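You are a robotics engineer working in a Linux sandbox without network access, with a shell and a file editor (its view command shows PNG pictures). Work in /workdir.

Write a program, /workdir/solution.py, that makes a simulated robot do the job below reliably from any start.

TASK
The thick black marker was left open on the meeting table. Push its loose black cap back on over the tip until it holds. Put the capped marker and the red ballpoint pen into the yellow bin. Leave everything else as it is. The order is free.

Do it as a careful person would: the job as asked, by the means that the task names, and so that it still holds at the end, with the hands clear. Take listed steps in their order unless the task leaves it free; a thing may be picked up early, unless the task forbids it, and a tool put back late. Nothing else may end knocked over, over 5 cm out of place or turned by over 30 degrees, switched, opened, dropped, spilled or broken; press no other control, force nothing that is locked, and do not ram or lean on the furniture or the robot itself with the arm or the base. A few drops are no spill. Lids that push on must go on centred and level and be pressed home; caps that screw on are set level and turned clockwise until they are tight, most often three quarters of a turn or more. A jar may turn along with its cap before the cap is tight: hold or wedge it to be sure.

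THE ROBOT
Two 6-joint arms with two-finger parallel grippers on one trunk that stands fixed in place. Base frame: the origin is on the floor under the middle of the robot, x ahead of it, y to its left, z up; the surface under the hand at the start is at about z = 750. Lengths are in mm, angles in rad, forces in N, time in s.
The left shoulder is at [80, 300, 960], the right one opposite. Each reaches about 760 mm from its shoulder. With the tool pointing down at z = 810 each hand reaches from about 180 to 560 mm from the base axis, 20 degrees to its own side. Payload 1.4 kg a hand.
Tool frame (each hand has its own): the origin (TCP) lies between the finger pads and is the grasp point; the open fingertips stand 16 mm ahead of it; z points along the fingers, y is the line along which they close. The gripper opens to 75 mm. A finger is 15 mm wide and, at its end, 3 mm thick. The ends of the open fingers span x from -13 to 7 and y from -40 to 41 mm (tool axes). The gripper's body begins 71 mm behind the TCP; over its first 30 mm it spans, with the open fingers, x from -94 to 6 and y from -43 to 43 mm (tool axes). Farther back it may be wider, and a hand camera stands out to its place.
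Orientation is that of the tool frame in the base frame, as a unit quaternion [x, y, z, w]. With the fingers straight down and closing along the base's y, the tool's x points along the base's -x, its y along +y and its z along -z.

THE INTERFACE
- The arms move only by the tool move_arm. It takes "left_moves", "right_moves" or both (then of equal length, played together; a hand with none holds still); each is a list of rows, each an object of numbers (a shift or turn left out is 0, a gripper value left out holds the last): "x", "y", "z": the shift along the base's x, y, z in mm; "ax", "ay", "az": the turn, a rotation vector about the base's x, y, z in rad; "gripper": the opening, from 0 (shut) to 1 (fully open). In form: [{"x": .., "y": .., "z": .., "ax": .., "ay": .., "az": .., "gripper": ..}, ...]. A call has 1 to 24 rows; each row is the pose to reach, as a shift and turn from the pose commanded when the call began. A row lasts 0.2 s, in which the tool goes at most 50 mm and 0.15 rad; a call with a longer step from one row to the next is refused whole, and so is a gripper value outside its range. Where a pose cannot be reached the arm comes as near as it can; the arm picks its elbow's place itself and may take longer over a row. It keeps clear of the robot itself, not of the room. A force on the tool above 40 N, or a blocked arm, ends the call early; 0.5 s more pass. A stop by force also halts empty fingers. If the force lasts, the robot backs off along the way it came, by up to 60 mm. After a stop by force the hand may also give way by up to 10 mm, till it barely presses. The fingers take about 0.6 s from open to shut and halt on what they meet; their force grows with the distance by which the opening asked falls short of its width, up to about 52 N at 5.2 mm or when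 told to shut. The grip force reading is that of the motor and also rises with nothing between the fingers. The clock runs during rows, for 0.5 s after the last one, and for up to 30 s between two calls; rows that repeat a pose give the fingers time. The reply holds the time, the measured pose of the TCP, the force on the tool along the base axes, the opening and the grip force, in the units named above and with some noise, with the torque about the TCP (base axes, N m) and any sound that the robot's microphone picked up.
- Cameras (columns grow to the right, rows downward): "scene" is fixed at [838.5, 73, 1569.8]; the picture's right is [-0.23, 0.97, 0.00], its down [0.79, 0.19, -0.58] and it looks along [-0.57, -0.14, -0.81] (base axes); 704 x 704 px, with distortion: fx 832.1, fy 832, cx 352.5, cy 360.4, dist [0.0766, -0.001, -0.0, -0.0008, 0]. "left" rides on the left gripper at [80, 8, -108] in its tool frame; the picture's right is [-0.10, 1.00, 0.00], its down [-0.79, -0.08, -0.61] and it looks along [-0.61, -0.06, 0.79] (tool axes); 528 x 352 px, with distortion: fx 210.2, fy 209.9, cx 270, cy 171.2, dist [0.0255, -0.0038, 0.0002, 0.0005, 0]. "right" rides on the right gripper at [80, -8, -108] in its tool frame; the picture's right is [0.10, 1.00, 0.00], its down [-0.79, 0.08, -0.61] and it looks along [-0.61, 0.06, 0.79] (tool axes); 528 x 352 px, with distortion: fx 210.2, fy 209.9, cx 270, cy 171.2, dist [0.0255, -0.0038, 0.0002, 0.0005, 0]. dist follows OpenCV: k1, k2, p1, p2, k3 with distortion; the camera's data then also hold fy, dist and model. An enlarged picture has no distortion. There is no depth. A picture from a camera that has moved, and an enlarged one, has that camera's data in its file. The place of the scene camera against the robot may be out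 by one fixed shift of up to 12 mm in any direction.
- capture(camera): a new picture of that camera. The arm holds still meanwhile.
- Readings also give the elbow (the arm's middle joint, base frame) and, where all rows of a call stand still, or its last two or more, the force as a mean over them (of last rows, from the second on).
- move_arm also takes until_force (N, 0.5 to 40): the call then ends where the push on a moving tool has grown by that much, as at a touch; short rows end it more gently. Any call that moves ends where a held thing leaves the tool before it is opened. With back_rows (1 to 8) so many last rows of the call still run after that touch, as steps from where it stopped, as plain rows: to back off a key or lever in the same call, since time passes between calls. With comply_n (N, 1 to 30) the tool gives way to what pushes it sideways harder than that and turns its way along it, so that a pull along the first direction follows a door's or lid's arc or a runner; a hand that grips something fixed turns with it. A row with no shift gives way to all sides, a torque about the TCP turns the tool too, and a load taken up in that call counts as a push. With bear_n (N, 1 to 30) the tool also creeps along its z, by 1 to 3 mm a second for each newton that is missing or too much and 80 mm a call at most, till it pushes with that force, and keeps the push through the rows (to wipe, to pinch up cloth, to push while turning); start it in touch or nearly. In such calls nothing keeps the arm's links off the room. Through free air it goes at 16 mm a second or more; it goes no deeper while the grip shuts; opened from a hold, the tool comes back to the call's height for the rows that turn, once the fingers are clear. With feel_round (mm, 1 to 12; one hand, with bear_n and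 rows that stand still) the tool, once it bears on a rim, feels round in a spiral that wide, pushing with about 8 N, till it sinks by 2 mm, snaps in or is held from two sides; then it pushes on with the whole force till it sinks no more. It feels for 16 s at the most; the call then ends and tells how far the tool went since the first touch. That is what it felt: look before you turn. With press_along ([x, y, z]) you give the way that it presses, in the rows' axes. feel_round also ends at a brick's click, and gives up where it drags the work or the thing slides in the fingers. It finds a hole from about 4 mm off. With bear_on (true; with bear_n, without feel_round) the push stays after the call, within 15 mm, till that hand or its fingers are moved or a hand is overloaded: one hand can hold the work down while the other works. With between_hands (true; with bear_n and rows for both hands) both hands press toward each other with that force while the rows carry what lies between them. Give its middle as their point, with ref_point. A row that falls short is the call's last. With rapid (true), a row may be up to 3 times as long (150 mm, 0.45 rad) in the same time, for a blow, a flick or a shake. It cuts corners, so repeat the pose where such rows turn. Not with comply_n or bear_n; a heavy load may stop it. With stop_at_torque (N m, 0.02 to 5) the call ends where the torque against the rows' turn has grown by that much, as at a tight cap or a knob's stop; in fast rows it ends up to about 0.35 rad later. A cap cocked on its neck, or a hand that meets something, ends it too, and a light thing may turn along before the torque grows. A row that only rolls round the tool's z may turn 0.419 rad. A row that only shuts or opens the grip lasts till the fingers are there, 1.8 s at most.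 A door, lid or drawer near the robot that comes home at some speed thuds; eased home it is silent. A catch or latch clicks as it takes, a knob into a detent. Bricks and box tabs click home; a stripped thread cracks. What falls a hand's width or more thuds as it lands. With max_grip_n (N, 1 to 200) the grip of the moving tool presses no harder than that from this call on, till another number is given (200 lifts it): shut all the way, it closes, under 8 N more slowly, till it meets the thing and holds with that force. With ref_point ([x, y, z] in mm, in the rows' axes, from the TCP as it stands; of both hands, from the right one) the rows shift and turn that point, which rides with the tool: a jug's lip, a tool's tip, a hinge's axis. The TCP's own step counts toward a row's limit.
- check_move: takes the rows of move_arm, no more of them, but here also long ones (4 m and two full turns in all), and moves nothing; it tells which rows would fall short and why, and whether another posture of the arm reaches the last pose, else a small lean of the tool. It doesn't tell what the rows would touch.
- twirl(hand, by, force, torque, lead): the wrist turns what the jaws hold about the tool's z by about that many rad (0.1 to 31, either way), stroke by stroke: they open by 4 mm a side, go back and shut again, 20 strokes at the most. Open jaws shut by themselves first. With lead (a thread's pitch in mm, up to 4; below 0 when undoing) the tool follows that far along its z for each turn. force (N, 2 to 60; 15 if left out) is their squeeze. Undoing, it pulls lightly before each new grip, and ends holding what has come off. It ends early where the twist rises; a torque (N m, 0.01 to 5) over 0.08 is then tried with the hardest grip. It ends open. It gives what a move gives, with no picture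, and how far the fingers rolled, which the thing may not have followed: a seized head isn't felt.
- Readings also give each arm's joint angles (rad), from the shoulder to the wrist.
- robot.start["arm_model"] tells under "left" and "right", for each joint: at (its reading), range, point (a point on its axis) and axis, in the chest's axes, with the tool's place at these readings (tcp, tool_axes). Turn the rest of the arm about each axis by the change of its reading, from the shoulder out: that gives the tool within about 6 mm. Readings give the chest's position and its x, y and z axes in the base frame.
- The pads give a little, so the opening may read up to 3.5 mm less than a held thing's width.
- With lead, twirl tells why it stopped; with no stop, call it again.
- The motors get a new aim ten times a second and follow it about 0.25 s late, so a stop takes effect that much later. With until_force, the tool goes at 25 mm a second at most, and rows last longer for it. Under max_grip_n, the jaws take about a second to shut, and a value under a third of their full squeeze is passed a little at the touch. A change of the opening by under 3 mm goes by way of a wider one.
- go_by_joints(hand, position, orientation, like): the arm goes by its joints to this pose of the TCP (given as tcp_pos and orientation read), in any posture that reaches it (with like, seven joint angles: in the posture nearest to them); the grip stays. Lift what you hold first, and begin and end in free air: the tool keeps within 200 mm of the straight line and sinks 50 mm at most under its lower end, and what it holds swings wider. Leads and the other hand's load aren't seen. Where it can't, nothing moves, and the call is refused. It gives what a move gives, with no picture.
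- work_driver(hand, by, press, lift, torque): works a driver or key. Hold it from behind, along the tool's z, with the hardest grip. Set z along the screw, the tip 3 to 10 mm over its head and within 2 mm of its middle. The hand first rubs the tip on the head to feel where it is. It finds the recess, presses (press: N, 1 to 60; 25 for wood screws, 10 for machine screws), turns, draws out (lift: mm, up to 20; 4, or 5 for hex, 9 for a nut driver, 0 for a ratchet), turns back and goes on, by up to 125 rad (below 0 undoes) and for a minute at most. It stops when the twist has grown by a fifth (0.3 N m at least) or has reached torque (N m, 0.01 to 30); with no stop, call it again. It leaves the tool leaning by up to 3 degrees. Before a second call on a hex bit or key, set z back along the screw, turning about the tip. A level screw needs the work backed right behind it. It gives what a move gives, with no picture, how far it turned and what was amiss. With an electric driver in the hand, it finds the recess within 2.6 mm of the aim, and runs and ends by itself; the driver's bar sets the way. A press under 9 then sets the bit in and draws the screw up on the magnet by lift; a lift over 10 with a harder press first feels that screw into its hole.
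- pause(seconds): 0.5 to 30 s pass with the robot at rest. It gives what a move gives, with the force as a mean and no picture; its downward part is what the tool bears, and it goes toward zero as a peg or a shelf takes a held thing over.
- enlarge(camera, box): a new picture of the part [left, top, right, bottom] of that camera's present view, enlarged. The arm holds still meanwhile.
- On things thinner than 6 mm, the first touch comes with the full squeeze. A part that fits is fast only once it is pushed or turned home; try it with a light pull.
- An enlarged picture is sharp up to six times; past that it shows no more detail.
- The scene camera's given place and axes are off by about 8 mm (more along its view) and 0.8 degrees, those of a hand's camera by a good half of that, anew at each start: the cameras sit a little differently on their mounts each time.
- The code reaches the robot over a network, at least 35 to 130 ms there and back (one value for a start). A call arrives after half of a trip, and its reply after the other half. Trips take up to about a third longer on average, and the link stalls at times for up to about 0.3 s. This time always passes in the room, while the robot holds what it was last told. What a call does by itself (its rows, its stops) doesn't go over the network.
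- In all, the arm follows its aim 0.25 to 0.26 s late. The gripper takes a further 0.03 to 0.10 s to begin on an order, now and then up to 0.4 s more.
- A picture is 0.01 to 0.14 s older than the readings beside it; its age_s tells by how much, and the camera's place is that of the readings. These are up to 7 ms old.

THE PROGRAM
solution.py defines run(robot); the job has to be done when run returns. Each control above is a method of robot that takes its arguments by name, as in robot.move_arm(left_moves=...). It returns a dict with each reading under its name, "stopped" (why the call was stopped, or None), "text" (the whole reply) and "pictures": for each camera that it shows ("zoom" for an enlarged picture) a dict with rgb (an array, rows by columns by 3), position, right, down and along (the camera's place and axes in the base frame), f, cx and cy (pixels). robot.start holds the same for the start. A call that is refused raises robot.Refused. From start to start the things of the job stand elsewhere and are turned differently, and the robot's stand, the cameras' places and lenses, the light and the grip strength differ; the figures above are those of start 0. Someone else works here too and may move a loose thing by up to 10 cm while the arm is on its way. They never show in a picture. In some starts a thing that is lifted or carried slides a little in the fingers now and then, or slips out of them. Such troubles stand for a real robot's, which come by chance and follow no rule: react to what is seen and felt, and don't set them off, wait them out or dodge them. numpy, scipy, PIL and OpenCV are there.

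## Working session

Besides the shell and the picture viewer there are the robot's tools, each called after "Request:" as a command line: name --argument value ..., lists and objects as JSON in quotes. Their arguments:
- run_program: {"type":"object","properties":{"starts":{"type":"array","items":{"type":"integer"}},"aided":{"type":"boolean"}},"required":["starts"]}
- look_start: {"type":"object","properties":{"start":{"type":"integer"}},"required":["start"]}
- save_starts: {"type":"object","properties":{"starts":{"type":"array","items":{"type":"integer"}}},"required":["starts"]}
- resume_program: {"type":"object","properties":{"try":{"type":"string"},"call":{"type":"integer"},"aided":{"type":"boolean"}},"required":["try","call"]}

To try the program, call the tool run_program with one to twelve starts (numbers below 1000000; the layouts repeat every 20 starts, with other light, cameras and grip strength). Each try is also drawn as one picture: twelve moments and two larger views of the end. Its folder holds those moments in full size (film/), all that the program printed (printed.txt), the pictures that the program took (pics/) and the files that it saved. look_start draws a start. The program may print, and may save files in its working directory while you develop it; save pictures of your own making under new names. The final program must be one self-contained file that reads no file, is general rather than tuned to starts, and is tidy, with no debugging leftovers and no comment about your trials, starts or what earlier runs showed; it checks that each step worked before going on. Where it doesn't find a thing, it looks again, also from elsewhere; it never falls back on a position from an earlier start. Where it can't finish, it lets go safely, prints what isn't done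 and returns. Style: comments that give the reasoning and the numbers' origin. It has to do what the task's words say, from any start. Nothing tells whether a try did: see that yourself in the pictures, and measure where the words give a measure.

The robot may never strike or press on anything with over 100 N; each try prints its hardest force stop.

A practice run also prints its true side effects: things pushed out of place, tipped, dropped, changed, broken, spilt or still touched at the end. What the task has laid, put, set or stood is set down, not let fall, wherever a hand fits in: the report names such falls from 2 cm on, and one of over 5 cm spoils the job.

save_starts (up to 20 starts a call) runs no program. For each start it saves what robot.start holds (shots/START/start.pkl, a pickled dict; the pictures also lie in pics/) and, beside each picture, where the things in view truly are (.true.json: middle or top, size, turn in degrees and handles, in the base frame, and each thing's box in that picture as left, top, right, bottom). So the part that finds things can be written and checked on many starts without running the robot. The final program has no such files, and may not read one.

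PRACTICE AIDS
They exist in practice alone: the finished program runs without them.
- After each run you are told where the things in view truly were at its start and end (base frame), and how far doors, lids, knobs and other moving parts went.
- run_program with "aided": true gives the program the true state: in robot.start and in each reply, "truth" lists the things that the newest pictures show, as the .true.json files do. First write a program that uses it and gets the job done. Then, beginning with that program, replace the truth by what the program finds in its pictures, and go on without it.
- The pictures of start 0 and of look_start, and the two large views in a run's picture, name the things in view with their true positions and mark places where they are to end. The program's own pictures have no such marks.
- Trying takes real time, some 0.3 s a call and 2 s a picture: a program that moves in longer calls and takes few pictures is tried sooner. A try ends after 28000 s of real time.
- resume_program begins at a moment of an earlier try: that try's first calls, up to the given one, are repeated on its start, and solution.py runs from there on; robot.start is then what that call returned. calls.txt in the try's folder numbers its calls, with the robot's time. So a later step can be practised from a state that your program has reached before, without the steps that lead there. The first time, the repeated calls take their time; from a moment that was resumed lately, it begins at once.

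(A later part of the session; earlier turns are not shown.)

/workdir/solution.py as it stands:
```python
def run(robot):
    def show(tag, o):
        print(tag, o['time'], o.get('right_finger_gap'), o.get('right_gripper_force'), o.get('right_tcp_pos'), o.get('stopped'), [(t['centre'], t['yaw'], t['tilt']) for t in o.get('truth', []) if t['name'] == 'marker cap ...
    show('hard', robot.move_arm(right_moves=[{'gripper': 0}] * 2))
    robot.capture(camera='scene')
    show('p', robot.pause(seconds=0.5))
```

```bash
cd /workdir && cat src/60_plans.py src/70_join.py
```

```text
# ---------------------------------------------------------------- choosing grasps and places

SPREAD = 26.0  # how much wider than a thing the fingers come down on it
LET_GO = 14.0  # and how much wider they open to leave it
NOBODY = np.zeros((0, 3)), np.zeros(0)


class Option:
    """A way to hold a thing. limit is the clearance that it leaves later on, cost how unwelcome it is (mm)."""

    def __init__(self, hand, grasp, cost, limit=np.inf):
        self.hand, self.grasp, self.cost, self.limit = hand, grasp, cost, limit


def lying_grasp(shape, at, backward, lean):
    """A lying thing in tool axes, when the fingertips stand on the ground astride its place at."""
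    R = hand_over(np.pi * backward, lean)
    return Pose(((at - R[0] @ PAD), 0, -(TIP_CORNERS @ R[2]).min() - shape.radius), R).inverse()


def standing_grasp(lean, roll):
    """The standing cap in tool axes: the pads cover its upper half, and 18 mm at its mouth stay in view."""
    return pose_along((0, 0, 13.5), (np.sin(lean), 0, np.cos(lean)), Y) * Pose(R=turn(roll * X))


def any_options(item, hands):
    if is_standing(item.pose):
        # Leaning gives the hand's own camera a side view of what comes up to the cap's mouth.
        return [Option(hand, standing_grasp(rad(lean), roll), abs(lean - 20) / 5)
                for hand in hands for lean in (0, 10, 20, 30) for roll in np.arange(24) * np.pi / 12]
    return [Option(hand, lying_grasp(item.shape, share * item.shape.ends[1], backward, rad(lean)),
                   abs(lean) / 10 + 8 * abs(share))
            for hand in hands for share in (0, -0.3, 0.3, -0.6, 0.6) for backward in (0, 1)
            for lean in (0, 15, 28, -15, -28)]


def joining_options(item, hand):
    """Grasps that leave nib or mouth free, on the side of the hand's camera and within its view."""
    if is_standing(item.pose):
        return any_options(item, [hand])
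    at = -5 if item.shape is CAP else SHOULDER - 19
    return [Option(hand, lying_grasp(item.shape, at, 0, rad(lean)), abs(lean - 22) / 3) for lean in (10, 16, 22, 28)]


def binning_options(rig, item, others):
    """Grasps with the clearance that each leaves in the bin. Held near its end, a thing adds to the arm's reach."""
    options = []
    for hand, at, lean in itertools.product(rig.hands, (15, 38), rad([-25, -15, 0, 15])):
        limit = place_in_bin(rig, hand, item, lying_grasp(item.shape, at, 0, lean), others, 3)[1]
        options += [Option(hand, lying_grasp(item.shape, at * (1 - 2 * backward), backward, lean),
                           at / 20 + abs(lean) * 3, limit) for backward in (0, 1) if limit > 0]
    return options


def way_out(tools, inside):
    """The shift that takes a hand at work into free air: up from the table, or along itself out of the bin."""
    z = tools.R[..., 2]
    return 135 * z / np.minimum(z[..., 2:], -0.5) if inside else 55 * Z + 0 * z


def work_room(rig, hand, tools, gap, load, inside):
    """The clearance of a hand at work at these poses, and on its way there."""
    tools = Pose(tools.p.reshape(-1, 3), tools.R.reshape(-1, 3, 3))
    out = way_out(tools, inside)
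    room = 100 * np.minimum(hand.arm.solve(tools)[1], hand.arm.solve(tools.shifted(out))[1])
    for share in (0, 0.3, 0.6, 0.85) if inside else (0, 1):
        fair = room > 0
        if fair.any():
            there = rig.room(hand, tools[fair].shifted(share * out[fair]), gap, load, low=True)
            room[fair] = np.minimum(room[fair], there)
    return room


def option_room(rig, item, option, poses, inside=False):
    gap = 2 * item.shape.radius + SPREAD
    return work_room(rig, option.hand, poses * option.grasp.inverse(), gap, None, inside)


def option_merit(option, room):
    both = np.minimum(room, option.limit)
    return np.minimum(both, AMPLE) + 0.05 * np.minimum(room, 60) + 20 * (both >= ENOUGH) - option.cost


def best_option(rig, item, options):
    """The option that suits the item where it lies, or None if none leaves enough clearance."""
    rooms = [option_room(rig, item, each, item.pose, in_bin(item.pose.p, rig.bin))[0] for each in options]
    fair = [(option_merit(each, room) - 0.004 * np.linalg.norm(item.pose.p - each.hand.home.p), each)
            for each, room in zip(options, rooms) if min(room, each.limit) >= ENOUGH]
    return max(fair, key=lambda each: each[0])[1] if fair else None


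def place_in_bin(rig, hand, item, grasp, others, rounds=5):
    """The best pose for a held thing on the bin's floor and the clearance there, by a narrowing random search."""
    shape = item.shape
    # The first thing goes to one side, so that the second finds room beside it.
    taken = np.vstack([each.pose(thing_balls(each.shape)[:, :3]) for each in others] or [rig.bin([-9, 0, 8])])

    def rate(values):
        x, y, heading, tip, slope = values.T
        R = turn_about(Z, heading) @ turn_about(Y, slope) @ turn_about(X, tip)
        # One end meets the floor first, or, with the hand tipped sideways, one finger.
        fall = np.maximum(70 * np.abs(np.sin(slope)), 11 * np.abs(tip))
        poses = rig.bin * Pose(np.column_stack([x, y, BIN_FLOOR + shape.radius + fall]), R)
        tools = poses * grasp.inverse()
        room = work_room(rig, hand, tools, 2 * shape.radius + LET_GO, (shape, grasp), True)
        apart = cdist(poses(thing_balls(shape)[:, :3]).reshape(-1, 3), taken).reshape(len(x), -1).min(1)
        effort = 0.01 * np.linalg.norm(tools.p - hand.pose.p, axis=1)
        effort += np.linalg.norm(turn_vector(tools.R @ hand.pose.R.T), axis=1)
        merit = np.minimum(room, 20) + 0.2 * np.minimum(apart, 30) - 0.3 * fall - 3 * np.maximum(fall - 9, 0) - effort
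        return poses, room, merit

    random = np.random.default_rng(0)
    spread = np.array([50, 40, np.pi, 0.6, 0.13])
    values = random.uniform(-1, 1, (400 * rounds, 5)) * spread
    for k in range(rounds):
        best = values[np.argsort(-rate(values)[2])[:25]]
        scatter = random.normal(size=(400, 5)) * np.minimum(spread, [50, 40, 1, 1, 0.3]) * 0.25 * 0.6 ** k
        values = np.vstack([best, np.repeat(best, 16, 0) + scatter])
    poses, room, merit = rate(values)
    return poses[merit.argmax()], room[merit.argmax()]


def place_on_table(rig, hand, clutter, options):
    """A free place on the table for what a hand holds, from which one of the options can take it."""
    item, standing = hand.item, is_standing(hand.item.pose)
    x, y, heading = lattice(np.arange(290, 470, 30), span(240, 40), np.arange(18) * np.pi / 9).T
    poses = resting(item.shape, x, y, heading, standing)
    body = poses(thing_balls(item.shape)[:, :3])
    free = np.minimum(bin_distance(body, rig.bin, False) - 15, box_distance(body * [1, 1, 0], PLATE * [1, 1, 0]) - 30)
    free = np.minimum(free, cdist(body.reshape(-1, 3), clutter).min(1, initial=99).reshape(free.shape)).min(1)
    poses, free = poses[free > 20], free[free > 20]
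    if not len(free):
        raise Setback(f"there is no free place for the {item.name}")
    tools = poses * hand.grasp.inverse()
    room = work_room(rig, hand, tools, 2 * item.shape.radius + LET_GO, None, False)
    merit = np.minimum(room, AMPLE + 10) + 100 * (room >= ENOUGH) + 0.4 * np.minimum(free, 60)
    if options:  # the thing will not land quite as planned, so ask for some clearance more
        merit += 2 * np.max([option_merit(each, option_room(rig, item, each, poses) - 12) for each in options], 0)
    merit -= 0.04 * np.linalg.norm(tools.p - hand.pose.p, axis=1)
    return poses[np.argmax(merit - 2 * np.linalg.norm(turn_vector(tools.R @ hand.pose.R.T), axis=1))]


def outlook(rig, place, distance, slant):
    """The hand and pose from which a place is seen over the fingertips, about slant rad from straight above."""
    heading, lean, more = lattice(np.arange(24) * np.pi / 12, rad([-12, 0, 15, 30, 42]), (0, 50, 100, 160)).T
    R = hand_over(heading, lean)
    tools = Pose(place - rotate(R, np.column_stack([0 * more + 20, 0 * more, distance + more])), R)
    best = []
    for hand in rig.hands:
        sight = (tools * hand.mount).p - place
        room = rig.room(hand, tools, OPEN, hand.load)
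        merit = (np.minimum(room, AMPLE + 10) - 25 * np.abs(np.arccos(unit(sight)[:, 2]) - slant) - 0.05 * more
                 - 0.01 * np.linalg.norm(tools.p - hand.home.p, axis=1) - 25 * bool(hand.item)
                 - 2 * np.linalg.norm(turn_vector(R @ hand.pose.R.T), axis=1) + rig.random.uniform(0, 3, len(more)))
        if rig.bin:  # its walls must not stand in the way
            beam = place + np.linspace(0.1, 0.7, 7)[:, None, None] * sight
            merit += 0.4 * np.minimum(bin_distance(beam, rig.bin, True).min(0), 40)
        merit[room < ENOUGH + 7] = -np.inf
        best.append((merit.max(), hand, tools[merit.argmax()]))
    merit, hand, pose = max(best, key=lambda each: each[0])
    return (hand, pose) if merit > -np.inf else None


def meeting_pose(rig, holder, capper, shunned):
    """Poses of the two tools in which nib and mouth face each other, 35 mm short of the seat.

    Each camera is exact only across the plane that holds it and its own hand's part, so the two planes
    must be about square to each other. Both cameras need the table behind the black parts.
    """
    x, y, z, heading, slope = lattice((290, 330, 370), span(120, 60), (850, 880, 915, 960),
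                                      -SIDE[holder.name] * np.pi / 2 + span(1.2, 0.3), rad([-10, 5, 20, 35, 50])).T
    frames = Pose(np.column_stack([x, y, z]), turn_about(Z, heading) @ turn_about(Y, -slope))
    rolls = Pose(R=turn_about(X, np.arange(18) * np.pi / 9))
    tools, merits, planes = [], [], []
    for hand, seat in ((holder, Pose(-NIB * X)), (capper, Pose(MOUTH * X, turn(np.pi * Z)))):
        around = rolls * seat * hand.grasp.inverse()
        poses = frames[:, None] * around
        sight = unit(frames.p[:, None] - (poses * hand.mount).p)
        behind = frames.p[:, None] + sight * ((z - TABLE)[:, None] / np.maximum(-sight[..., 2], 0.01))[..., None]
        merit = (-0.3 * np.maximum(270 - behind[..., 0], 0) - 40 * np.maximum(sight[..., 2] + 0.6, 0)
                 - 0.1 * np.maximum(np.linalg.norm(behind - (380, 0, TABLE), axis=-1) - 250, 0))
        spare = hand.arm.solve(poses)[1]
        fair = (spare > 0.15) & (merit > -40)
        room = rig.room(hand, poses[fair], hand.gap, hand.load, other=NOBODY)
        merit[fair] += np.minimum(room, AMPLE + 5) + 10 * np.minimum(spare[fair], 0.6) - 100 * (room < ENOUGH + 7)
        tools.append(poses)
        merits.append(np.where(fair, merit, -np.inf))
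        planes.append(unit((around * hand.mount).p[:, 1:]))
    askew = np.abs(planes[0] @ planes[1].T)
    merit = merits[0][:, :, None] + merits[1][:, None] - np.where(askew < 0.45, 15 * askew, np.inf)
    merit -= 0.06 * (z - TABLE)[:, None, None]  # what slips should not fall far
    for frame in shunned:
        merit -= 15 * (np.linalg.norm(frames.p + 100 * frames.axis - frame(100 * X), axis=1) < 70)[:, None, None]
    for best in np.argsort(-merit, axis=None)[:300]:
        n, i, j = np.unravel_index(best, merit.shape)
        other = holder.balls(tools[0][n, i], holder.gap, None)[:2]
        way = tools[1][n, j].shifted(np.array([[-35], [0], [60]]) * frames.axis[n])
        if merit[n, i, j] > -100 and rig.room(capper, way, 45.0, other=other).min() > ENOUGH:
            return frames[n], tools[0][n, i], tools[1][n, j]
    raise Setback("the hands cannot meet")


# ---------------------------------------------------------------- putting the cap on

SEATED = SHOULDER - NIB  # the gap from nib to mouth, once the cap is home


def point_of(item, pose):
    """The nib or the mouth."""
    return pose(item.shape.ends[1] * X)


class Joining:
    """One hand holds the marker still, the other brings the cap.

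    The cap goes on only within about 4 mm and 5 degrees, and the hands' readings are worse than that.
    So the readings serve only to carry on from what the two hands' cameras have seen.
    """

    def __init__(self, rig, holder, capper):
        self.rig, self.holder, self.capper = rig, holder, capper
        self.offset = Pose()  # how the cap lies, as the holder has it, against its own hand's reading
        self.ahead = 0.0  # how far the orders have run ahead of the cap: the soft arms make it a push

    @property
    def cap(self):
        return self.capper.held * self.offset

    @property
    def way(self):
        """The direction of the push, as the mean of both readings."""
        return unit(self.capper.held.axis - self.holder.held.axis)

    def errors(self):
        """The gap from nib to mouth, the cap's miss to the side, and the turn that would line it up."""
        marker, cap = self.holder.held, self.cap
        apart = cap(MOUTH * X) - marker(NIB * X)
        return apart @ marker.axis, across(apart, marker.axis), turn_onto(cap.axis, -marker.axis)

    def aim(self, gap):
        now, aside, R = self.errors()
        return self.capper.pose.turned(R, self.capper.held(MOUTH * X)).shifted((now - gap) * self.way - aside)

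    def expected(self, hand):
        """The other hand's part, where this hand's camera should see it."""
        return self.cap if hand is self.holder else self.capper.held * self.cap.inverse() * self.holder.held

    def measure(self, slack):
        """Look with both cameras. Tells whether each has seen the other hand's part."""
        views, engaged = {}, self.errors()[0] < 0
        for hand in (self.holder, self.capper):
            other = self.rig.other(hand).item
            points = np.vstack([hand.pose(PAD), self.expected(hand)(np.outer(other.shape.ends[1] - np.array([0, 50]), X))])
            views[hand] = self.rig.look(hand, points, 12 + slack)
            if not engaged:
                self.rig.refit_grasp(hand, views[hand])
        # Each camera tells how far the other part lies and leans out of the plane through its own part.
        normals, shifts, leans = [], [], []
        for hand, view in views.items():
            other, guess = self.rig.other(hand), self.expected(hand)
            own, shape = hand.item.shape, other.item.shape
            view.hide([hand.held(part) for part in own.parts + own.blank], 0.5)
            fingers = [other.grasp.inverse()(part) for part in hand_parts(other.gap)[:4]]
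            shape = Shape(shape.colour, shape.parts, shape.blank + fingers, shape.rings, shape.ends, shape.radius)
            normal = unit(np.cross(hand.held.axis, hand.held.p - view.position))
            found = fit_in_air(view, shape, guess, normal, point_of(other.item, guess),
                               (slack, slack, slack, slack / 110, slack / 90), 1.0 + slack / 10)
            if found is None or found.score < 0.55 or found.seen < 0.2:
                continue
            moved = point_of(other.item, found.pose) - point_of(other.item, guess)
            normals.append(normal)
            shifts.append(normal @ moved * (1 if hand is self.holder else -1))
            leans.append(normal @ (found.pose.axis - guess.axis))
            if hand is self.holder and not engaged:  # this camera sees the gap from the side
                normals.append(hand.held.axis)
                shifts.append(hand.held.axis @ moved)
                leans.append(0.0)
        if normals:
            cap = self.cap
            shift, lean = np.linalg.lstsq(np.array(normals), np.column_stack([shifts, leans]), rcond=0.1)[0].T
            cap = cap.turned(turn_onto(cap.axis, unit(cap.axis + lean)), cap(MOUTH * X)).shifted(shift)
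            self.offset = self.capper.held.inverse() * cap
        return len(normals) == 3 - engaged

    def line_up(self):
        """Close in by steps, till the cap stands 5 mm before the nib, within 1.5 mm and 2 degrees."""
        slack, gap, blind = 14.0, 18.0, 0
        for _ in range(9):
            seen = self.measure(slack)
            now, aside, R = self.errors()
            miss, angle = np.linalg.norm(aside), np.linalg.norm(turn_vector(R))
            if seen and now < 8 and miss < 1.5 and angle < rad(2):
                return
            blind += not seen
            if blind > 2:
                raise Setback("the cameras do not make out nib and cap")
            slack = 5.0 if seen else 14.0
            gap = 5.0 if seen and (miss < 6 or gap == 5) else 10.0
            self.rig.settle(self.capper, self.aim(gap), within=1.0, step=6.0)
        raise Setback("the cap does not come into line")

    def advance(self, distance):
        before = self.errors()[0]
        self.rig.send(self.capper, [self.capper.pose.shifted(distance * self.way)], 3.0)
        self.ahead += distance - (before - self.errors()[0])

    def rock(self):
        """Free a cap that has jammed askew: tilt it all round about its mouth, under the push."""
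        tool, mouth = self.capper.pose, self.capper.held(MOUTH * X)
        frame = pose_along(mouth, self.way, Z).R
        turns = [turn(frame @ (0, np.cos(a), np.sin(a)) * rad(6)) for a in np.arange(13) * np.pi / 6]
        self.rig.move(self.capper, [row(tool, tool.turned(R, mouth)) for R in turns] + [row(tool, tool)] * 2)

    def push_home(self):
        """Push till the cap snaps on. That takes about 5 N, and the arms give about 1 N for each mm."""
        self.rig.heard = ""
        for gap in (-6, -17):  # the nib's cone is narrower than the mouth, so there is still play to steer in
            self.rig.settle(self.capper, self.aim(gap), within=2.0, step=4.0, tries=2)
            if self.errors()[0] > gap + 6:
                raise Setback("the nib does not enter the cap")
        if self.measure(3.0):
            self.rig.send(self.capper, [self.aim(-20)], 3.0)
        while "snap" not in self.rig.heard and self.ahead < 26:
            self.advance(6.0)
        if "snap" not in self.rig.heard:
            self.rock()
        return "snap" in self.rig.heard

    def holds(self):
        """Take the push back and pull lightly: the cap comes off only at about 9 N."""
        self.rig.heard, before = "", self.errors()[0]
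        self.advance(-self.ahead - 6)
        # The arms' give shows as 3 to 4 mm in the readings; a loose cap would follow twice as far.
        return "pop" not in self.rig.heard and self.errors()[0] - before < 6

    def withdraw(self, gap):
        self.rig.send(self.capper, [self.capper.pose.shifted(-(gap + max(self.ahead, 0)) * self.way)], 10.0)
```

```bash
cd /workdir && cat src/80_job.py; cat dev/hooks.py dev/build.sh dev/lg.sh
```

```text
# ---------------------------------------------------------------- the job

SURE = 0.8  # score of a thing's outline from close by; what only looks like it stays under this
PATIENCE = 8  # setbacks after which a step is given up
# Places to look at when the scene camera does not show a thing; each look covers about 250 mm.
SEARCH = [np.array([x, y, TABLE]) for x, y in ((350, 0), (350, 200), (350, -200), (260, 100), (260, -100),
                                               (520, 220), (520, -260), (320, 400), (320, -400), (560, 0))]


def ends_of(shape, pose):
    return pose(np.outer(shape.ends, X))


class Job(Rig):
    def __init__(self, robot):
        super().__init__(robot)
        self.pen, self.marker, self.cap = Item("pen", PEN), Item("marker", MARKER), Item("cap", CAP)
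        self.bin_is_known = False
        self.bin_in_scene = None
        self.clutter = None
        self.put_in = []  # what has been seen lying in the bin
        self.meetings = []

    def holder_of(self, item):
        return next((hand for hand in self.hands if hand.item is item), None)

    def go(self, hand, goal, gap=None):
        self.park(self.other(hand))
        self.travel(hand, goal, gap)

    def overlook(self, place, distance=110.0, slant=0.0):
        """Bring a hand's camera over a place. Gives that hand, or None if neither can get there."""
        choice = outlook(self, place, distance, slant)
        if choice is None:
            return None
        hand, pose = choice
        self.go(hand, pose, None if hand.item else OPEN)
        return hand

    # ---- the bin

    def find_bin(self):
        """The scene camera places the bin to about 40 mm only; a hand's camera then looks from close by."""
        for hand in self.hands:
            self.park(hand)
        scene = self.look_at_table()
        rough = spot_bin(scene)
        from_scene = rough is not None and rough.score > 0.6
        if not from_scene:
            self.bin = None
            for place in SEARCH:
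                rough = spot_bin(self.look_at_table(self.overlook(place + 150 * X, 260)))
                if rough and rough.score > 0.6 and rough.seen > 0.5:
                    break
            else:
                raise Setback("the bin is not to be seen")
        self.bin = rough.pose
        view = self.look_at_table(self.overlook(self.bin.p + 60 * Z, 190))
        close = fit_on_table(view, BIN, self.bin, 45, 0.1, 9.0)
        close = close and fit_on_table(view, BIN, close.pose, 9, 0.04, 3.0)
        if not close or close.score < 0.6:
            raise Setback("the bin is not where the scene camera showed it")
        self.bin, self.bin_is_known, self.bin_in_scene = close.pose, True, None
        if from_scene:  # so that the scene camera's hints agree with the hands from now on
            self.scene = self.scene.shifted(close.pose.p - rough.pose.p)
            scene.position = scene.pivot = self.scene.p
            self.bin_in_scene = rough.seeming.shifted(close.pose.p - rough.pose.p)
        if self.clutter is None:
            self.clutter = spot_clutter(scene)

    def check_bin(self):
        """Someone may have moved the bin since it was measured."""
        if self.bin_in_scene is None:
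            return
        found = fit_on_table(self.look_at_table(), BIN, self.bin_in_scene, 12, 0.04, 4.0)
        if found and found.seen > 0.25 and (found.score < 0.5 or found.seeming.off(self.bin_in_scene)[0] > 12):
            self.bin_is_known = False
            raise Setback("the bin has been moved")

    # ---- finding things

    def table_view(self, hand, item, place, at=None, margin=0.0):
        """A picture in which to look for the item near place: without the bin and the other things."""
        view = self.look_at_table(hand, at, margin)
        if place is not None and in_bin(place, self.bin):
            view.ground += BIN_FLOOR
        else:
            view.hide([self.bin(part) for part in BIN.parts], 3)
        if item is self.cap and self.marker.pose and not self.holder_of(self.marker):
            view.hide([self.marker.pose(part) for part in MARKER.parts + MARKER.blank], 6)
        return view

    def likely_places(self, item):
        """Where a thing was last, where the scene camera sees its like, and then all over."""
        last = [item.pose.p * [1, 1, 0] + TABLE * Z] if item.pose else []
        yield from last
        for hand in self.hands:
            self.park(hand)
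        self.check_bin()
        yield from [found.pose.p for found in spot(self.table_view(None, item, None), item.shape)[:3]
                    if found.score > 0.65]
        yield from sorted(SEARCH + [self.bin.p], key=lambda place: sum(np.linalg.norm(place - p) for p in last))

    def find(self, item):
        for hand in self.hands:  # a hand that has just let go of it is well placed
            if item.pose and not hand.item and np.linalg.norm(hand.pose.p - item.pose.p) < 190 \
                    and hand.pose.off(hand.home)[0] > 20 and self.confirm(hand, item, item.pose):
                return
        # From straight above, the standing cap shows only its shiny top; from 45 degrees it looks like a lying one.
        slant = rad(27) if item is self.cap else 0.0
        visited = []
        for place in self.likely_places(item):
            for _ in range(2):  # a second look follows up what the first shows farther off
                if place is None or any(np.linalg.norm(place - before) < 40 for before in visited):
                    break
                visited.append(place)
                hand, lead = self.overlook(place, slant=slant), None
                for found in spot(self.table_view(hand, item, place), item.shape)[:3] if hand else ():
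                    if np.linalg.norm(found.pose.p - place) < 75:
                        if found.score > 0.6 and self.confirm(hand, item, found.pose):
                            return
                    elif lead is None and found.score > SURE - 0.05:
                        lead = found.pose.p
                place = lead
        item.pose = None
        raise Setback(f"the {item.name} is not to be found")

    def confirm(self, hand, item, guess):
        """An enlarged picture tells whether it is the thing, which way round it lies, and whether the cap is still on."""
        view = self.table_view(hand, item, guess.p, ends_of(item.shape, guess), 30)
        guesses = [found.pose for found in spot(view, item.shape, (guess.p, 40))[:3]] + [guess]
        guesses += [pose * Pose(sum(item.shape.ends) * X, turn(np.pi * Z)) for pose in guesses if not is_standing(pose)]
        fits = [fit_on_table(view, item.shape, pose, 3, 0 if is_standing(pose) else 0.04, 1.5, 1) for pose in guesses]
        best = max((found for found in fits if found and found.seen > 0.6), key=lambda found: found.score, default=None)
        if best and item.shape is CAPPED:
            bare = fit_on_table(view, MARKER, best.pose, 6, 0.04, 1.5)
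            if bare.score > max(best.score + 0.1, SURE):
                item.shape, item.pose = MARKER, bare.pose
                raise Setback("the cap has come off")
        # In the bin, walls and neighbours spoil the outline, and nothing lies there that could be mistaken.
        if best is None or best.score < SURE - 0.2 * in_bin(best.pose.p, self.bin) - 0.08 * (item is self.cap):
            return False
        item.pose = best.pose
        return True

    def track(self, hand, item, slack, last=None):
        """Look again at a thing that the hand is coming down on."""
        view = self.table_view(hand, item, item.pose.p, ends_of(item.shape, item.pose), slack + 14)
        swing = 0 if is_standing(item.pose) else slack / 150
        found = fit_on_table(view, item.shape, item.pose, slack, swing, 1.0 + slack / 12,
                             tilt=last.values[4:] if last else (0, 0))
        if found is None or found.score < SURE - 0.1 or found.seen < 0.25:
            raise Setback(f"the {item.name} is no longer where it was")
        item.pose = found.pose
        return found

    # ---- taking up and setting down

    def pick(self, item, option):
        hand, standing, inside = option.hand, is_standing(item.pose), in_bin(item.pose.p, self.bin)

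        def goal(share=0.0):
            tool = item.pose * option.grasp.inverse()
            return tool.shifted(share * way_out(tool, inside))

        self.go(hand, goal(1.0), 2 * item.shape.radius + SPREAD)
        self.check_bin()
        seen = self.track(hand, item, 20)
        if option_room(self, item, option, item.pose, inside)[0] < ENOUGH - 4:
            raise Setback(f"the hand has no room at the {item.name}")
        # A last look from just over the thing: 24 mm is the height of the marker, or of the cap's held half.
        self.settle(hand, goal((34 if standing else 24) / way_out(hand.pose, inside)[2]), within=3.0)
        seen = self.track(hand, item, 8, seen)
        if standing:
            self.settle(hand, goal(), within=2.0, step=8.0)
            seen = self.track(hand, item, 6, seen)
            self.settle(hand, goal(), within=2.0, step=8.0)
        else:
            self.touch_down(hand, goal())
        grasp = hand.pose.inverse() * seen.seeming
        self.grip(hand, 0.0)
        # The pads give, so the opening reads up to 3.5 mm less than the width; a clip adds 4 mm.
        if not -3.5 < hand.gap - 2 * item.shape.radius < 5:
            raise Setback(f"the fingers did not close on the {item.name}")
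        # Closing centres the thing between the pads.
        pad = PAD - across(PAD - grasp.p, grasp.axis)
        hand.item = item
        hand.grasp = grasp.turned(turn_onto(grasp.axis, unit(grasp.axis * [1, 0, 1])), pad).shifted(-pad[1] * Y)
        self.clutter = self.clutter[cdist(self.clutter, item.pose(thing_balls(item.shape)[:, :3])).min(1) > 35]
        self.send(hand, [hand.pose.shifted(way_out(hand.pose, inside))], 12.0)
        self.check_grasp(hand)

    def let_go(self, hand, inside):
        item, hand.item = hand.item, None
        pose = hand.held
        heading = heading_of(pose.R[:, 1] if is_standing(pose) else pose.axis)
        item.pose = resting(item.shape, *pose.p[:2], heading, is_standing(pose), TABLE + BIN_FLOOR * inside)
        self.grip(hand, hand.gap + LET_GO)
        out = hand.pose.shifted(way_out(hand.pose, inside))
        self.send(hand, [hand.pose.toward(out, share) for share in (0.08, 0.2, 0.4, 1)])

    def lay_down(self, hand, options=()):
        """Set what a hand holds on the table, so that one of the options can take it up again."""
        lying = [each.pose(thing_balls(each.shape)[:, :3]) for each in (self.pen, self.marker, self.cap)
                 if each.pose and not self.holder_of(each)]
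        pose = place_on_table(self, hand, np.vstack([self.clutter] + lying), options)
        goal = pose * hand.grasp.inverse()
        self.go(hand, goal.shifted(way_out(goal, False)))
        self.check_bin()
        self.check_grasp(hand)
        self.touch_down(hand, pose * hand.grasp.inverse())
        self.let_go(hand, False)

    def fetch(self, item, wanted):
        """Take up a thing just found in one of the wanted grasps; if none suits how it lies, lay it otherwise."""
        option = best_option(self, item, wanted)
        free = [hand for hand in self.hands if not hand.item]
        taken = option or best_option(self, item, any_options(item, free)) or best_option(
            self, item, any_options(item, self.hands))
        if taken is None:
            raise Setback(f"no hand can get at the {item.name}")
        if taken.hand.item:
            self.lay_down(taken.hand)
        self.pick(item, taken)
        if option is None:
            self.lay_down(taken.hand, wanted)

    # ---- the steps of the job; each is called till its aim is reached

    def put_away(self, item):
        if not self.holder_of(item):
            self.find(item)
            if in_bin(item.pose.p, self.bin):
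                self.put_in.append(item)
            else:
                self.fetch(item, binning_options(self, item, self.put_in))
            return
        hand = self.holder_of(item)
        pose, room = place_in_bin(self, hand, item, hand.grasp, self.put_in)
        if room < ENOUGH + 6:
            options = binning_options(self, item, self.put_in)
            if max((each.limit for each in options), default=0) > max(room + 4, ENOUGH) or room < 2:
                return self.lay_down(hand, options)
        goal, inside = pose * hand.grasp.inverse(), self.bin.inverse() * pose
        self.go(hand, goal.shifted(way_out(goal, True)))
        self.check_bin()
        self.check_grasp(hand)
        found = fit_on_table(self.look_at_table(hand), BIN, self.bin, 12, 0.04, 3.0)
        if found and found.score > 0.6 and found.seen > 0.2:
            self.bin = found.pose
        goal = self.bin * inside * hand.grasp.inverse()
        if work_room(self, hand, goal, hand.gap + LET_GO, hand.load, True)[0] < min(room - 3, ENOUGH):
            return  # bin or grasp are not as planned for
        self.settle(hand, goal.shifted(way_out(goal, True)), within=3.0)
        self.send(hand, [goal.shifted(0.5 * way_out(goal, True))], 20.0)
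        self.touch_down(hand, goal)
        self.let_go(hand, True)

    def put_cap_on(self):
        holder, capper = self.holder_of(self.marker), self.holder_of(self.cap)
        if not holder:
            self.find(self.marker)
            hand = self.other(capper) if capper else self.hands[int(self.marker.pose.p[1] < 0)]
            return self.fetch(self.marker, joining_options(self.marker, hand))
        if not capper:
            self.find(self.cap)
            return self.fetch(self.cap, joining_options(self.cap, self.other(holder)))
        frame, hold, bring = meeting_pose(self, holder, capper, self.meetings)
        self.meetings.append(frame)
        self.go(holder, hold)
        self.settle(holder, hold, within=4.0)
        joining = Joining(self, holder, capper)
        self.travel(capper, bring.shifted(60 * frame.axis))
        self.check_grasp(holder)
        self.check_grasp(capper)
        try:
            self.settle(capper, joining.aim(18), within=2.0)
            joining.line_up()
            if not (joining.push_home() and joining.holds()):
                raise Setback("the cap has not snapped on")
        except Setback:
            joining.withdraw(40 - joining.errors()[0])
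            raise
        capper.item = self.cap.pose = None
        self.marker.shape = CAPPED
        self.grip(capper, 45.0)
        joining.withdraw(50)
        self.park(capper)
        self.check_grasp(holder)

    def recover(self):
        """Bring hands that were at work back into free air."""
        for hand in self.hands:
            if not hand.item and hand.gap < 25:
                self.grip(hand, 30.0)
            inside = self.bin is not None and in_bin(hand.pose.p, self.bin)
            height = TABLE + (150 if inside or not self.bin_is_known else 70) - hand.pose.p[2]
            if height > 20:
                out = way_out(hand.pose, inside)
                self.send(hand, [hand.pose.shifted(out * height / out[2])], 20.0)

    def open_steps(self):
        steps = {}
        if self.pen not in self.put_in:
            steps["the pen is not in the bin"] = lambda: self.put_away(self.pen)
        if self.marker.shape is MARKER:
            steps["the cap is not on the marker"] = self.put_cap_on
        elif self.marker not in self.put_in:
            steps["the marker is not in the bin"] = lambda: self.put_away(self.marker)
        return steps

    def attempt(self, action):
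        try:
            action()
        except (Setback, self.robot.Refused) as setback:
            print(f"Setback: {setback}.")
            return False
        return True

    def work(self):
        tries, fine = collections.Counter(), True
        while True:
            name, step = next(((name, step) for name, step in self.open_steps().items() if tries[name] < PATIENCE),
                              (None, None))
            if name is None:
                break
            fine = ((fine or self.attempt(self.recover)) and (self.bin_is_known or self.attempt(self.find_bin))
                    and self.attempt(step))
            tries[name] += 0.25 if fine else 1  # so that a step which goes round in circles ends too
        self.attempt(self.recover)
        for hand in self.hands:
            for _ in range(3):
                if hand.item:
                    self.attempt(lambda: self.lay_down(hand))
            self.attempt(lambda: self.park(hand))
        for name in self.open_steps():
            print(f"Not done: {name}.")


def run(robot):
    Job(robot).work()


# ================= dev hooks =================
import pickle as _pickle, time as _time, traceback as _tb, functools as _ft
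_MAX = 400; _LOG = []; _STATE = dict(t=0.0, n=0, truth={}, pic=0)
def _pack(r):
    r = dict(r)
    if r.get("pictures"):
        r["pictures"] = {k: {**v, "rgb": None} for k, v in r["pictures"].items()}
    return r
class _Rec:
    def __init__(s, robot):
        s.r = robot; s.start = robot.start; s.Refused = getattr(robot, "Refused", Exception); _LOG.append(("start", {}, _pack(robot.start))); s.see(robot.start)
    def see(s, o):
        if o.get("truth"): _STATE["truth"] = {**_STATE["truth"], **{t["name"]: t for t in o["truth"] if t["centre"][1] < 560}}
        _STATE["t"] = o.get("time", _STATE["t"])
    def __getattr__(s, name):
        def call(**kw):
            if _STATE["n"] >= _MAX: raise KeyboardInterrupt("call budget")
            o = getattr(s.r, name)(**kw); _LOG.append((name, kw, _pack(o))); _STATE["n"] += 1; s.see(o)
            extra = [l[:150] for l in o["text"].splitlines() if l.startswith("heard") or "out of reach" in l]
            if o.get("stopped") or extra: P("   !!", name, o.get("stopped"), extra)
            return o
        return call
_print = print; _F = None if "_REPLAY" in globals() else open("log.txt", "w")
def P(*a): _print("%3d %6.1f" % (_STATE["n"], _STATE["t"]), *a, flush=True, file=_F)
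def print(*a, **k):
    P(*a)
    if _F: _print(_STATE["n"], *a, flush=True)
def _d(T):
    if T is None: return "None"
    return "%s hd%d el%d" % (_v(T.p), np.degrees(heading_of(T.axis)), np.degrees(np.arcsin(np.clip(T.axis[2], -1, 1))))
def _v(p): return "[" + " ".join("%.1f" % x for x in p) + "]"
def _tool(T): return "%s hd%d lean%d" % (_v(T.p), np.degrees(heading_of(T.axis)), np.degrees(np.arccos(-T.R[2, 2])))
def _arg(a):
    if isinstance(a, (Hand, Item)): return a.name
    if isinstance(a, Option): return "%s grasp %s lim %.0f" % (a.hand.name, _d(a.grasp), min(a.limit, 99))
    if isinstance(a, Pose): return _tool(a)
    if isinstance(a, np.ndarray): return str(a.round())
    if isinstance(a, (int, float)): return "%.1f" % a
    return "."
_TN = dict(pen="ballpoint pen", marker="permanent marker", cap="marker cap")
def _tr(name):
    t = _STATE["truth"].get(_TN.get(name, name))
    return "" if t is None else "TRUE %s yaw %s tilt %s" % (t["centre"], t.get("yaw"), t.get("tilt"))
def _wrap(cls, name, after=None, before=True):
    f = getattr(cls, name)
    @_ft.wraps(f)
    def g(s, *a, **k):
        if before: P(name, *[_arg(x) for x in a])
        r = f(s, *a, **k)
        if after: P("  ->", name, after(s, r, *a))
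        return r
    setattr(cls, name, g)
for _n in ("find", "pick", "lay_down", "put_away", "put_cap_on", "overlook", "recover"): _wrap(Job, _n)
_wrap(Job, "find_bin", lambda s, r: _d(s.bin) + " " + _tr("parts bin"))
_wrap(Job, "confirm", lambda s, r, h, it, g: "%s %s %s" % (r, _d(it.pose), _tr(it.name)), False)
_wrap(Job, "track", lambda s, r, h, it, sl, *a: "%.2f %s %s" % (r.score, _d(it.pose), _tr(it.name)), False)
_wrap(Job, "let_go", lambda s, r, h, i: _tool(h.pose))
_wrap(Rig, "travel", lambda s, r, h, g, *a: "%s %s off %.1f" % (h.name, _tool(h.pose), h.pose.off(g)[0]), False)
_wrap(Rig, "touch_down", lambda s, r, h, g: "%s vs goal %s F %s" % (_tool(h.pose), (h.pose.p - g.p).round(1), _LOG[-1][2][h.name + "_contact_force"]), False)
_wrap(Rig, "grip", lambda s, r, h, g: "%s %.1f" % (h.name, h.gap), False)
_wrap(Rig, "check_grasp", lambda s, r, h: "%s %s grasp %s held %s %s" % (h.name, r, _d(h.grasp), _d(h.held), _tr(h.item.name)), False)
def _je(s, r, *a):
    g, aside, R = s.errors()
    return "%s gap %.1f miss %.1f angle %.1f ahead %.1f offset %s %s" % (r, g, np.linalg.norm(aside), np.degrees(np.linalg.norm(turn_vector(R))), s.ahead, s.offset.p.round(1), np.degrees(turn_vector(s.offset.R)).round(1))
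for _n in ("measure", "advance", "rock", "holds"): _wrap(Joining, _n, _je, False)
def _fw(name):
    f = globals()[name]
    def g(view, shape, *a, **k):
        _STATE["depth"] = _STATE.get("depth", 0) + 1
        try: r = f(view, shape, *a, **k)
        finally: _STATE["depth"] -= 1
        if _STATE["depth"] == 0:
            for x in (r[:3] if isinstance(r, list) else [r]):
                P("       ", name, shape.colour, shape.ends, None if x is None else "%.2f/%.2f %s v %s" % (x.score, x.seen, _d(x.pose), np.r_[x.values[:3], np.degrees(x.values[3:])].round(1)))
            if "_SHOW" in globals(): _SHOW(name, view, shape, r, a)
        return r
    globals()[name] = g
for _n in ("fit_on_table", "fit_in_air", "spot"): _fw(_n)
_pib = place_in_bin
def place_in_bin(rig, hand, item, grasp, others, rounds=5):
    r = _pib(rig, hand, item, grasp, others, rounds)
    if rounds > 3: P("   place_in_bin", hand.name, _d(rig.bin.inverse() * r[0]), "room %.1f" % r[1])
    return r
_run = run
def run(robot):
    t0 = _time.time(); c0 = _time.process_time()
    try: globals().get("_experiment", _run)(_Rec(robot))
    except KeyboardInterrupt: print('BUDGET')
    except BaseException: _tb.print_exc(file=__import__("sys").stdout)
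    finally:
        P("END real %.0f cpu %.0f" % (_time.time() - t0, _time.process_time() - c0))
        if "_REPLAY" not in globals(): _pickle.dump(_LOG, open("rec.pkl", "wb"))
cd /workdir; cat src/*.py > dev/sol.py
if [ "$1" = dev ]; then cat dev/sol.py dev/hooks.py $2 > solution.py; fi
if [ "$1" = final ]; then cp dev/sol.py solution.py; fi
# short log of a run: lg.sh RUN [from [to]]
d=$(ls -d /workdir/runs/$1* | head -1); [ -d /workdir/runs/$1 ] && d=/workdir/runs/$1; f=$d/log.txt; [ -f $f ] || f=$d/printed.txt
grep -v 'fit_on_table\|spot \|fit_in_air\|-> travel' $f | awk -v a=${2:-0} -v b=${3:-9999} '{ if ($1+0>0) n=$1+0; if (n>=a && n<=b) print }' | cut -c1-175
```

```bash
cd /workdir && cat dev/t21d.py dev/tset.py dev/t10.py dev/t11.py dev/t22.py; ls runs; ls /tmp/set | head -3; ls /tmp/set | wc -l
```

```text
from tset import *
import time
def dark(v,S,pose):
    pts=np.vstack([np.outer(np.linspace(S.ends[0]+3,S.ends[1]-3,14),X)+d for d in lattice([0],(-4,0,4),(-4,0,4))])
    uv=v.project(pose(pts)); ok=v.shows(uv)
    b=sample(v.layer('black',1.0),uv[ok])[:,0]; tab=np.median(v.layer('black',1.0)[...,0][v.free>0])
    return tab-np.percentile(b,33) if ok.any() else 0
from dv import *
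import sol
def load(pat='*'):
    for f in sorted(glob.glob(f'/tmp/set/{pat}.pkl')):
        for d in pickle.load(open(f,'rb')):
            v=View.__new__(View); vars(v).update(d['view']); v.rgb=v.rgb.astype(np.float32); v.layers={}
            d['view']=v; d['S']=getattr(sol,d['shape']); d['guess']=d['guess'] and Pose(*d['guess']); d['bin']=Pose(*d['bin']); d['T']=d['truth'].get(d['name'])
            yield d
from dv import *
import time
class R: pass
def rig(i):
    r=R(); r.start=pickle.load(open(f'../shots/{i}/start.pkl','rb')); g=Rig(r); th={}
    for c in('scene','left','right'):
        for t in json.load(open(f'../shots/{i}/pics/000_{c}.true.json'))['things']:
            if t['centre'][1]<500: th[t['name']]=t
    g.bin=resting(BIN,*th['parts bin']['centre'][:2],rad(th['parts bin']['yaw']))
    return g,th
if __name__=='__main__':
  none=(np.zeros((0,3)),np.zeros(0))
  for i in range(20):
    g,th=rig(i); m=th['permanent marker']['centre']; c=th['marker cap']['centre']; out=[]
    for h in g.hands:
        for lean in (15,20,25):
            Rm=hand_over(rad(-66),rad(lean)); T=Pose(np.array(m)+15*level(rad(-66))+Z*10,Rm)
            out.append('%4d/%4d'%(g.room(h,T,45,low=True,other=none),100*h.arm.solve(T)[1]))
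        out.append('|')
    for h in g.hands:
        for lean in (0,-15,-25):
            hs=rad(np.arange(145,216,5.)); T=Pose(np.array(c)+Z*13,hand_over(hs,rad(lean)+0*hs)); r=g.room(h,T,45,low=True,other=none)
            out.append('%3d@%3d'%(r.max(),np.degrees(hs[r.argmax()])))
        out.append('|')
    print(i,m[:2],' '.join(out))
from t10 import *
def desc(T):
    z=T.R[:,2]; return '%s hd%4d lean%3d'%(T.p.round().astype(int),np.degrees(heading_of(T.R[:,0])),np.degrees(np.arccos(-z[2])))
for i in range(20):
    g,th=rig(i); L,Rr=g.hands; t0=time.time()
    pen=Item('pen',PEN); mk=Item('marker',MARKER); cap=Item('cap',CAP); cd=Item('cd',CAPPED)
    pen.pose=resting(PEN,*th['ballpoint pen']['centre'][:2],rad(19.5)); mk.pose=resting(MARKER,*th['permanent marker']['centre'][:2],rad(-66)); cap.pose=resting(CAP,*th['marker cap']['centre'][:2],0,True)
    ops=binning_options(g,pen,[]); o=best_option(g,pen,ops); print(i,'bin',g.bin.p[:2],int(np.degrees(heading_of(g.bin.axis))),'pen',end=' ')
    if o: 
        P,r=place_in_bin(g,o.hand,pen,o.grasp,[]); print(o.hand.name,desc(pen.pose*o.grasp.inverse()),'%d lim %d'%(option_room(g,pen,o,pen.pose)[0],o.limit),'place',g.bin.inverse()(P.p).round(),desc(P*o.grasp.inverse()),int(r),end=' ')
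    print('%.1fs'%(time.time()-t0))
    o=best_option(g,cap,joining_options(cap,Rr)); print('    cap',desc(cap.pose*o.grasp.inverse()),'%d'%option_room(g,cap,o,cap.pose)[0],end=' ')
    o2=best_option(g,mk,any_options(mk,g.hands)); print('mk',o2.hand.name,desc(mk.pose*o2.grasp.inverse()),end=' ')
    L.item,L.grasp,L.gap,L.pose=mk,o2.grasp,16,mk.pose*o2.grasp.inverse(); P=place_on_table(g,L,np.array([cap.pose.p,th['pencil']['centre']]),joining_options(mk,L)); print('stage',P.p.round(),int(np.degrees(heading_of(P.axis))),end=' ')
    if i in(0,2,7,9,10,16):
        L.item,L.grasp,L.gap=mk,lying_grasp(MARKER,14,0,rad(22)),16; Rr.item,Rr.grasp,Rr.gap=cap,o.grasp,17; t0=time.time()
        F,a,b=meeting_pose(g,L,Rr,[]); print('\n    meet',F.p,F.axis.round(2),desc(a),desc(b),'%.1fs'%(time.time()-t0),L.arm.solve(a)[0].round(1),Rr.arm.solve(b)[0].round(1),end='')
    print()
from tset import *
from t21d import dark
rows=[]
for d in load():
    if d['kind']=='track' or d['shape']=='PEN': continue
    v,S,g=d['view'],d['S'],d['guess']
    fs=spot(v,S,(g.p,40) if d['kind']=='confirm' else None)[:3]
    for f in fs:
        e=np.linalg.norm(f.pose.p[:2]-d['T']['centre'][:2])
        rows.append((d['run'],d['n'],d['shape'],d['kind'],e,f.score,dark(v,S,f.seeming),is_standing(f.pose),d['T']['tilt']<45,f.pose.p.round()))
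pickle.dump(rows,open('/tmp/r22.pkl','wb'))
for sh in('MARKER','CAPPED','CAP'):
  for kind in('likely_places','find','confirm'):
    for k in('pos','neg'):
        a=np.array([r[5:7] for r in rows if r[2]==sh and r[3]==kind and (r[4]<25 if k=='pos' else r[4]>50) and r[5]>0.6 and (k=='neg' or r[7]==r[8])]); q=[0,5,25,50] if k=='pos' else [50,75,95,100]
        if len(a): print(sh,kind,k,len(a),'score',np.percentile(a[:,0],q).round(2),'dark',np.percentile(a[:,1],q).round(2))
for r in rows:
    if r[4]>50 and r[5]>0.66 and r[6]>0.5 and r[3]!='likely_places': print(r[:4],np.round(r[4:7],2),r[7],r[9])
002_start0
003_start1
004_start1
005_start1
006_start4
006_start7
007_start0
008_start0
009_start0
009_start2
010_start0
010_start2
010_start5
010_start6
011_start1
011_start10
011_start11
011_start3
011_start4
011_start7
011_start8
011_start9
012_start3
013_start3
014_start3
010_start0.pkl
010_start2.pkl
010_start5.pkl
12
```

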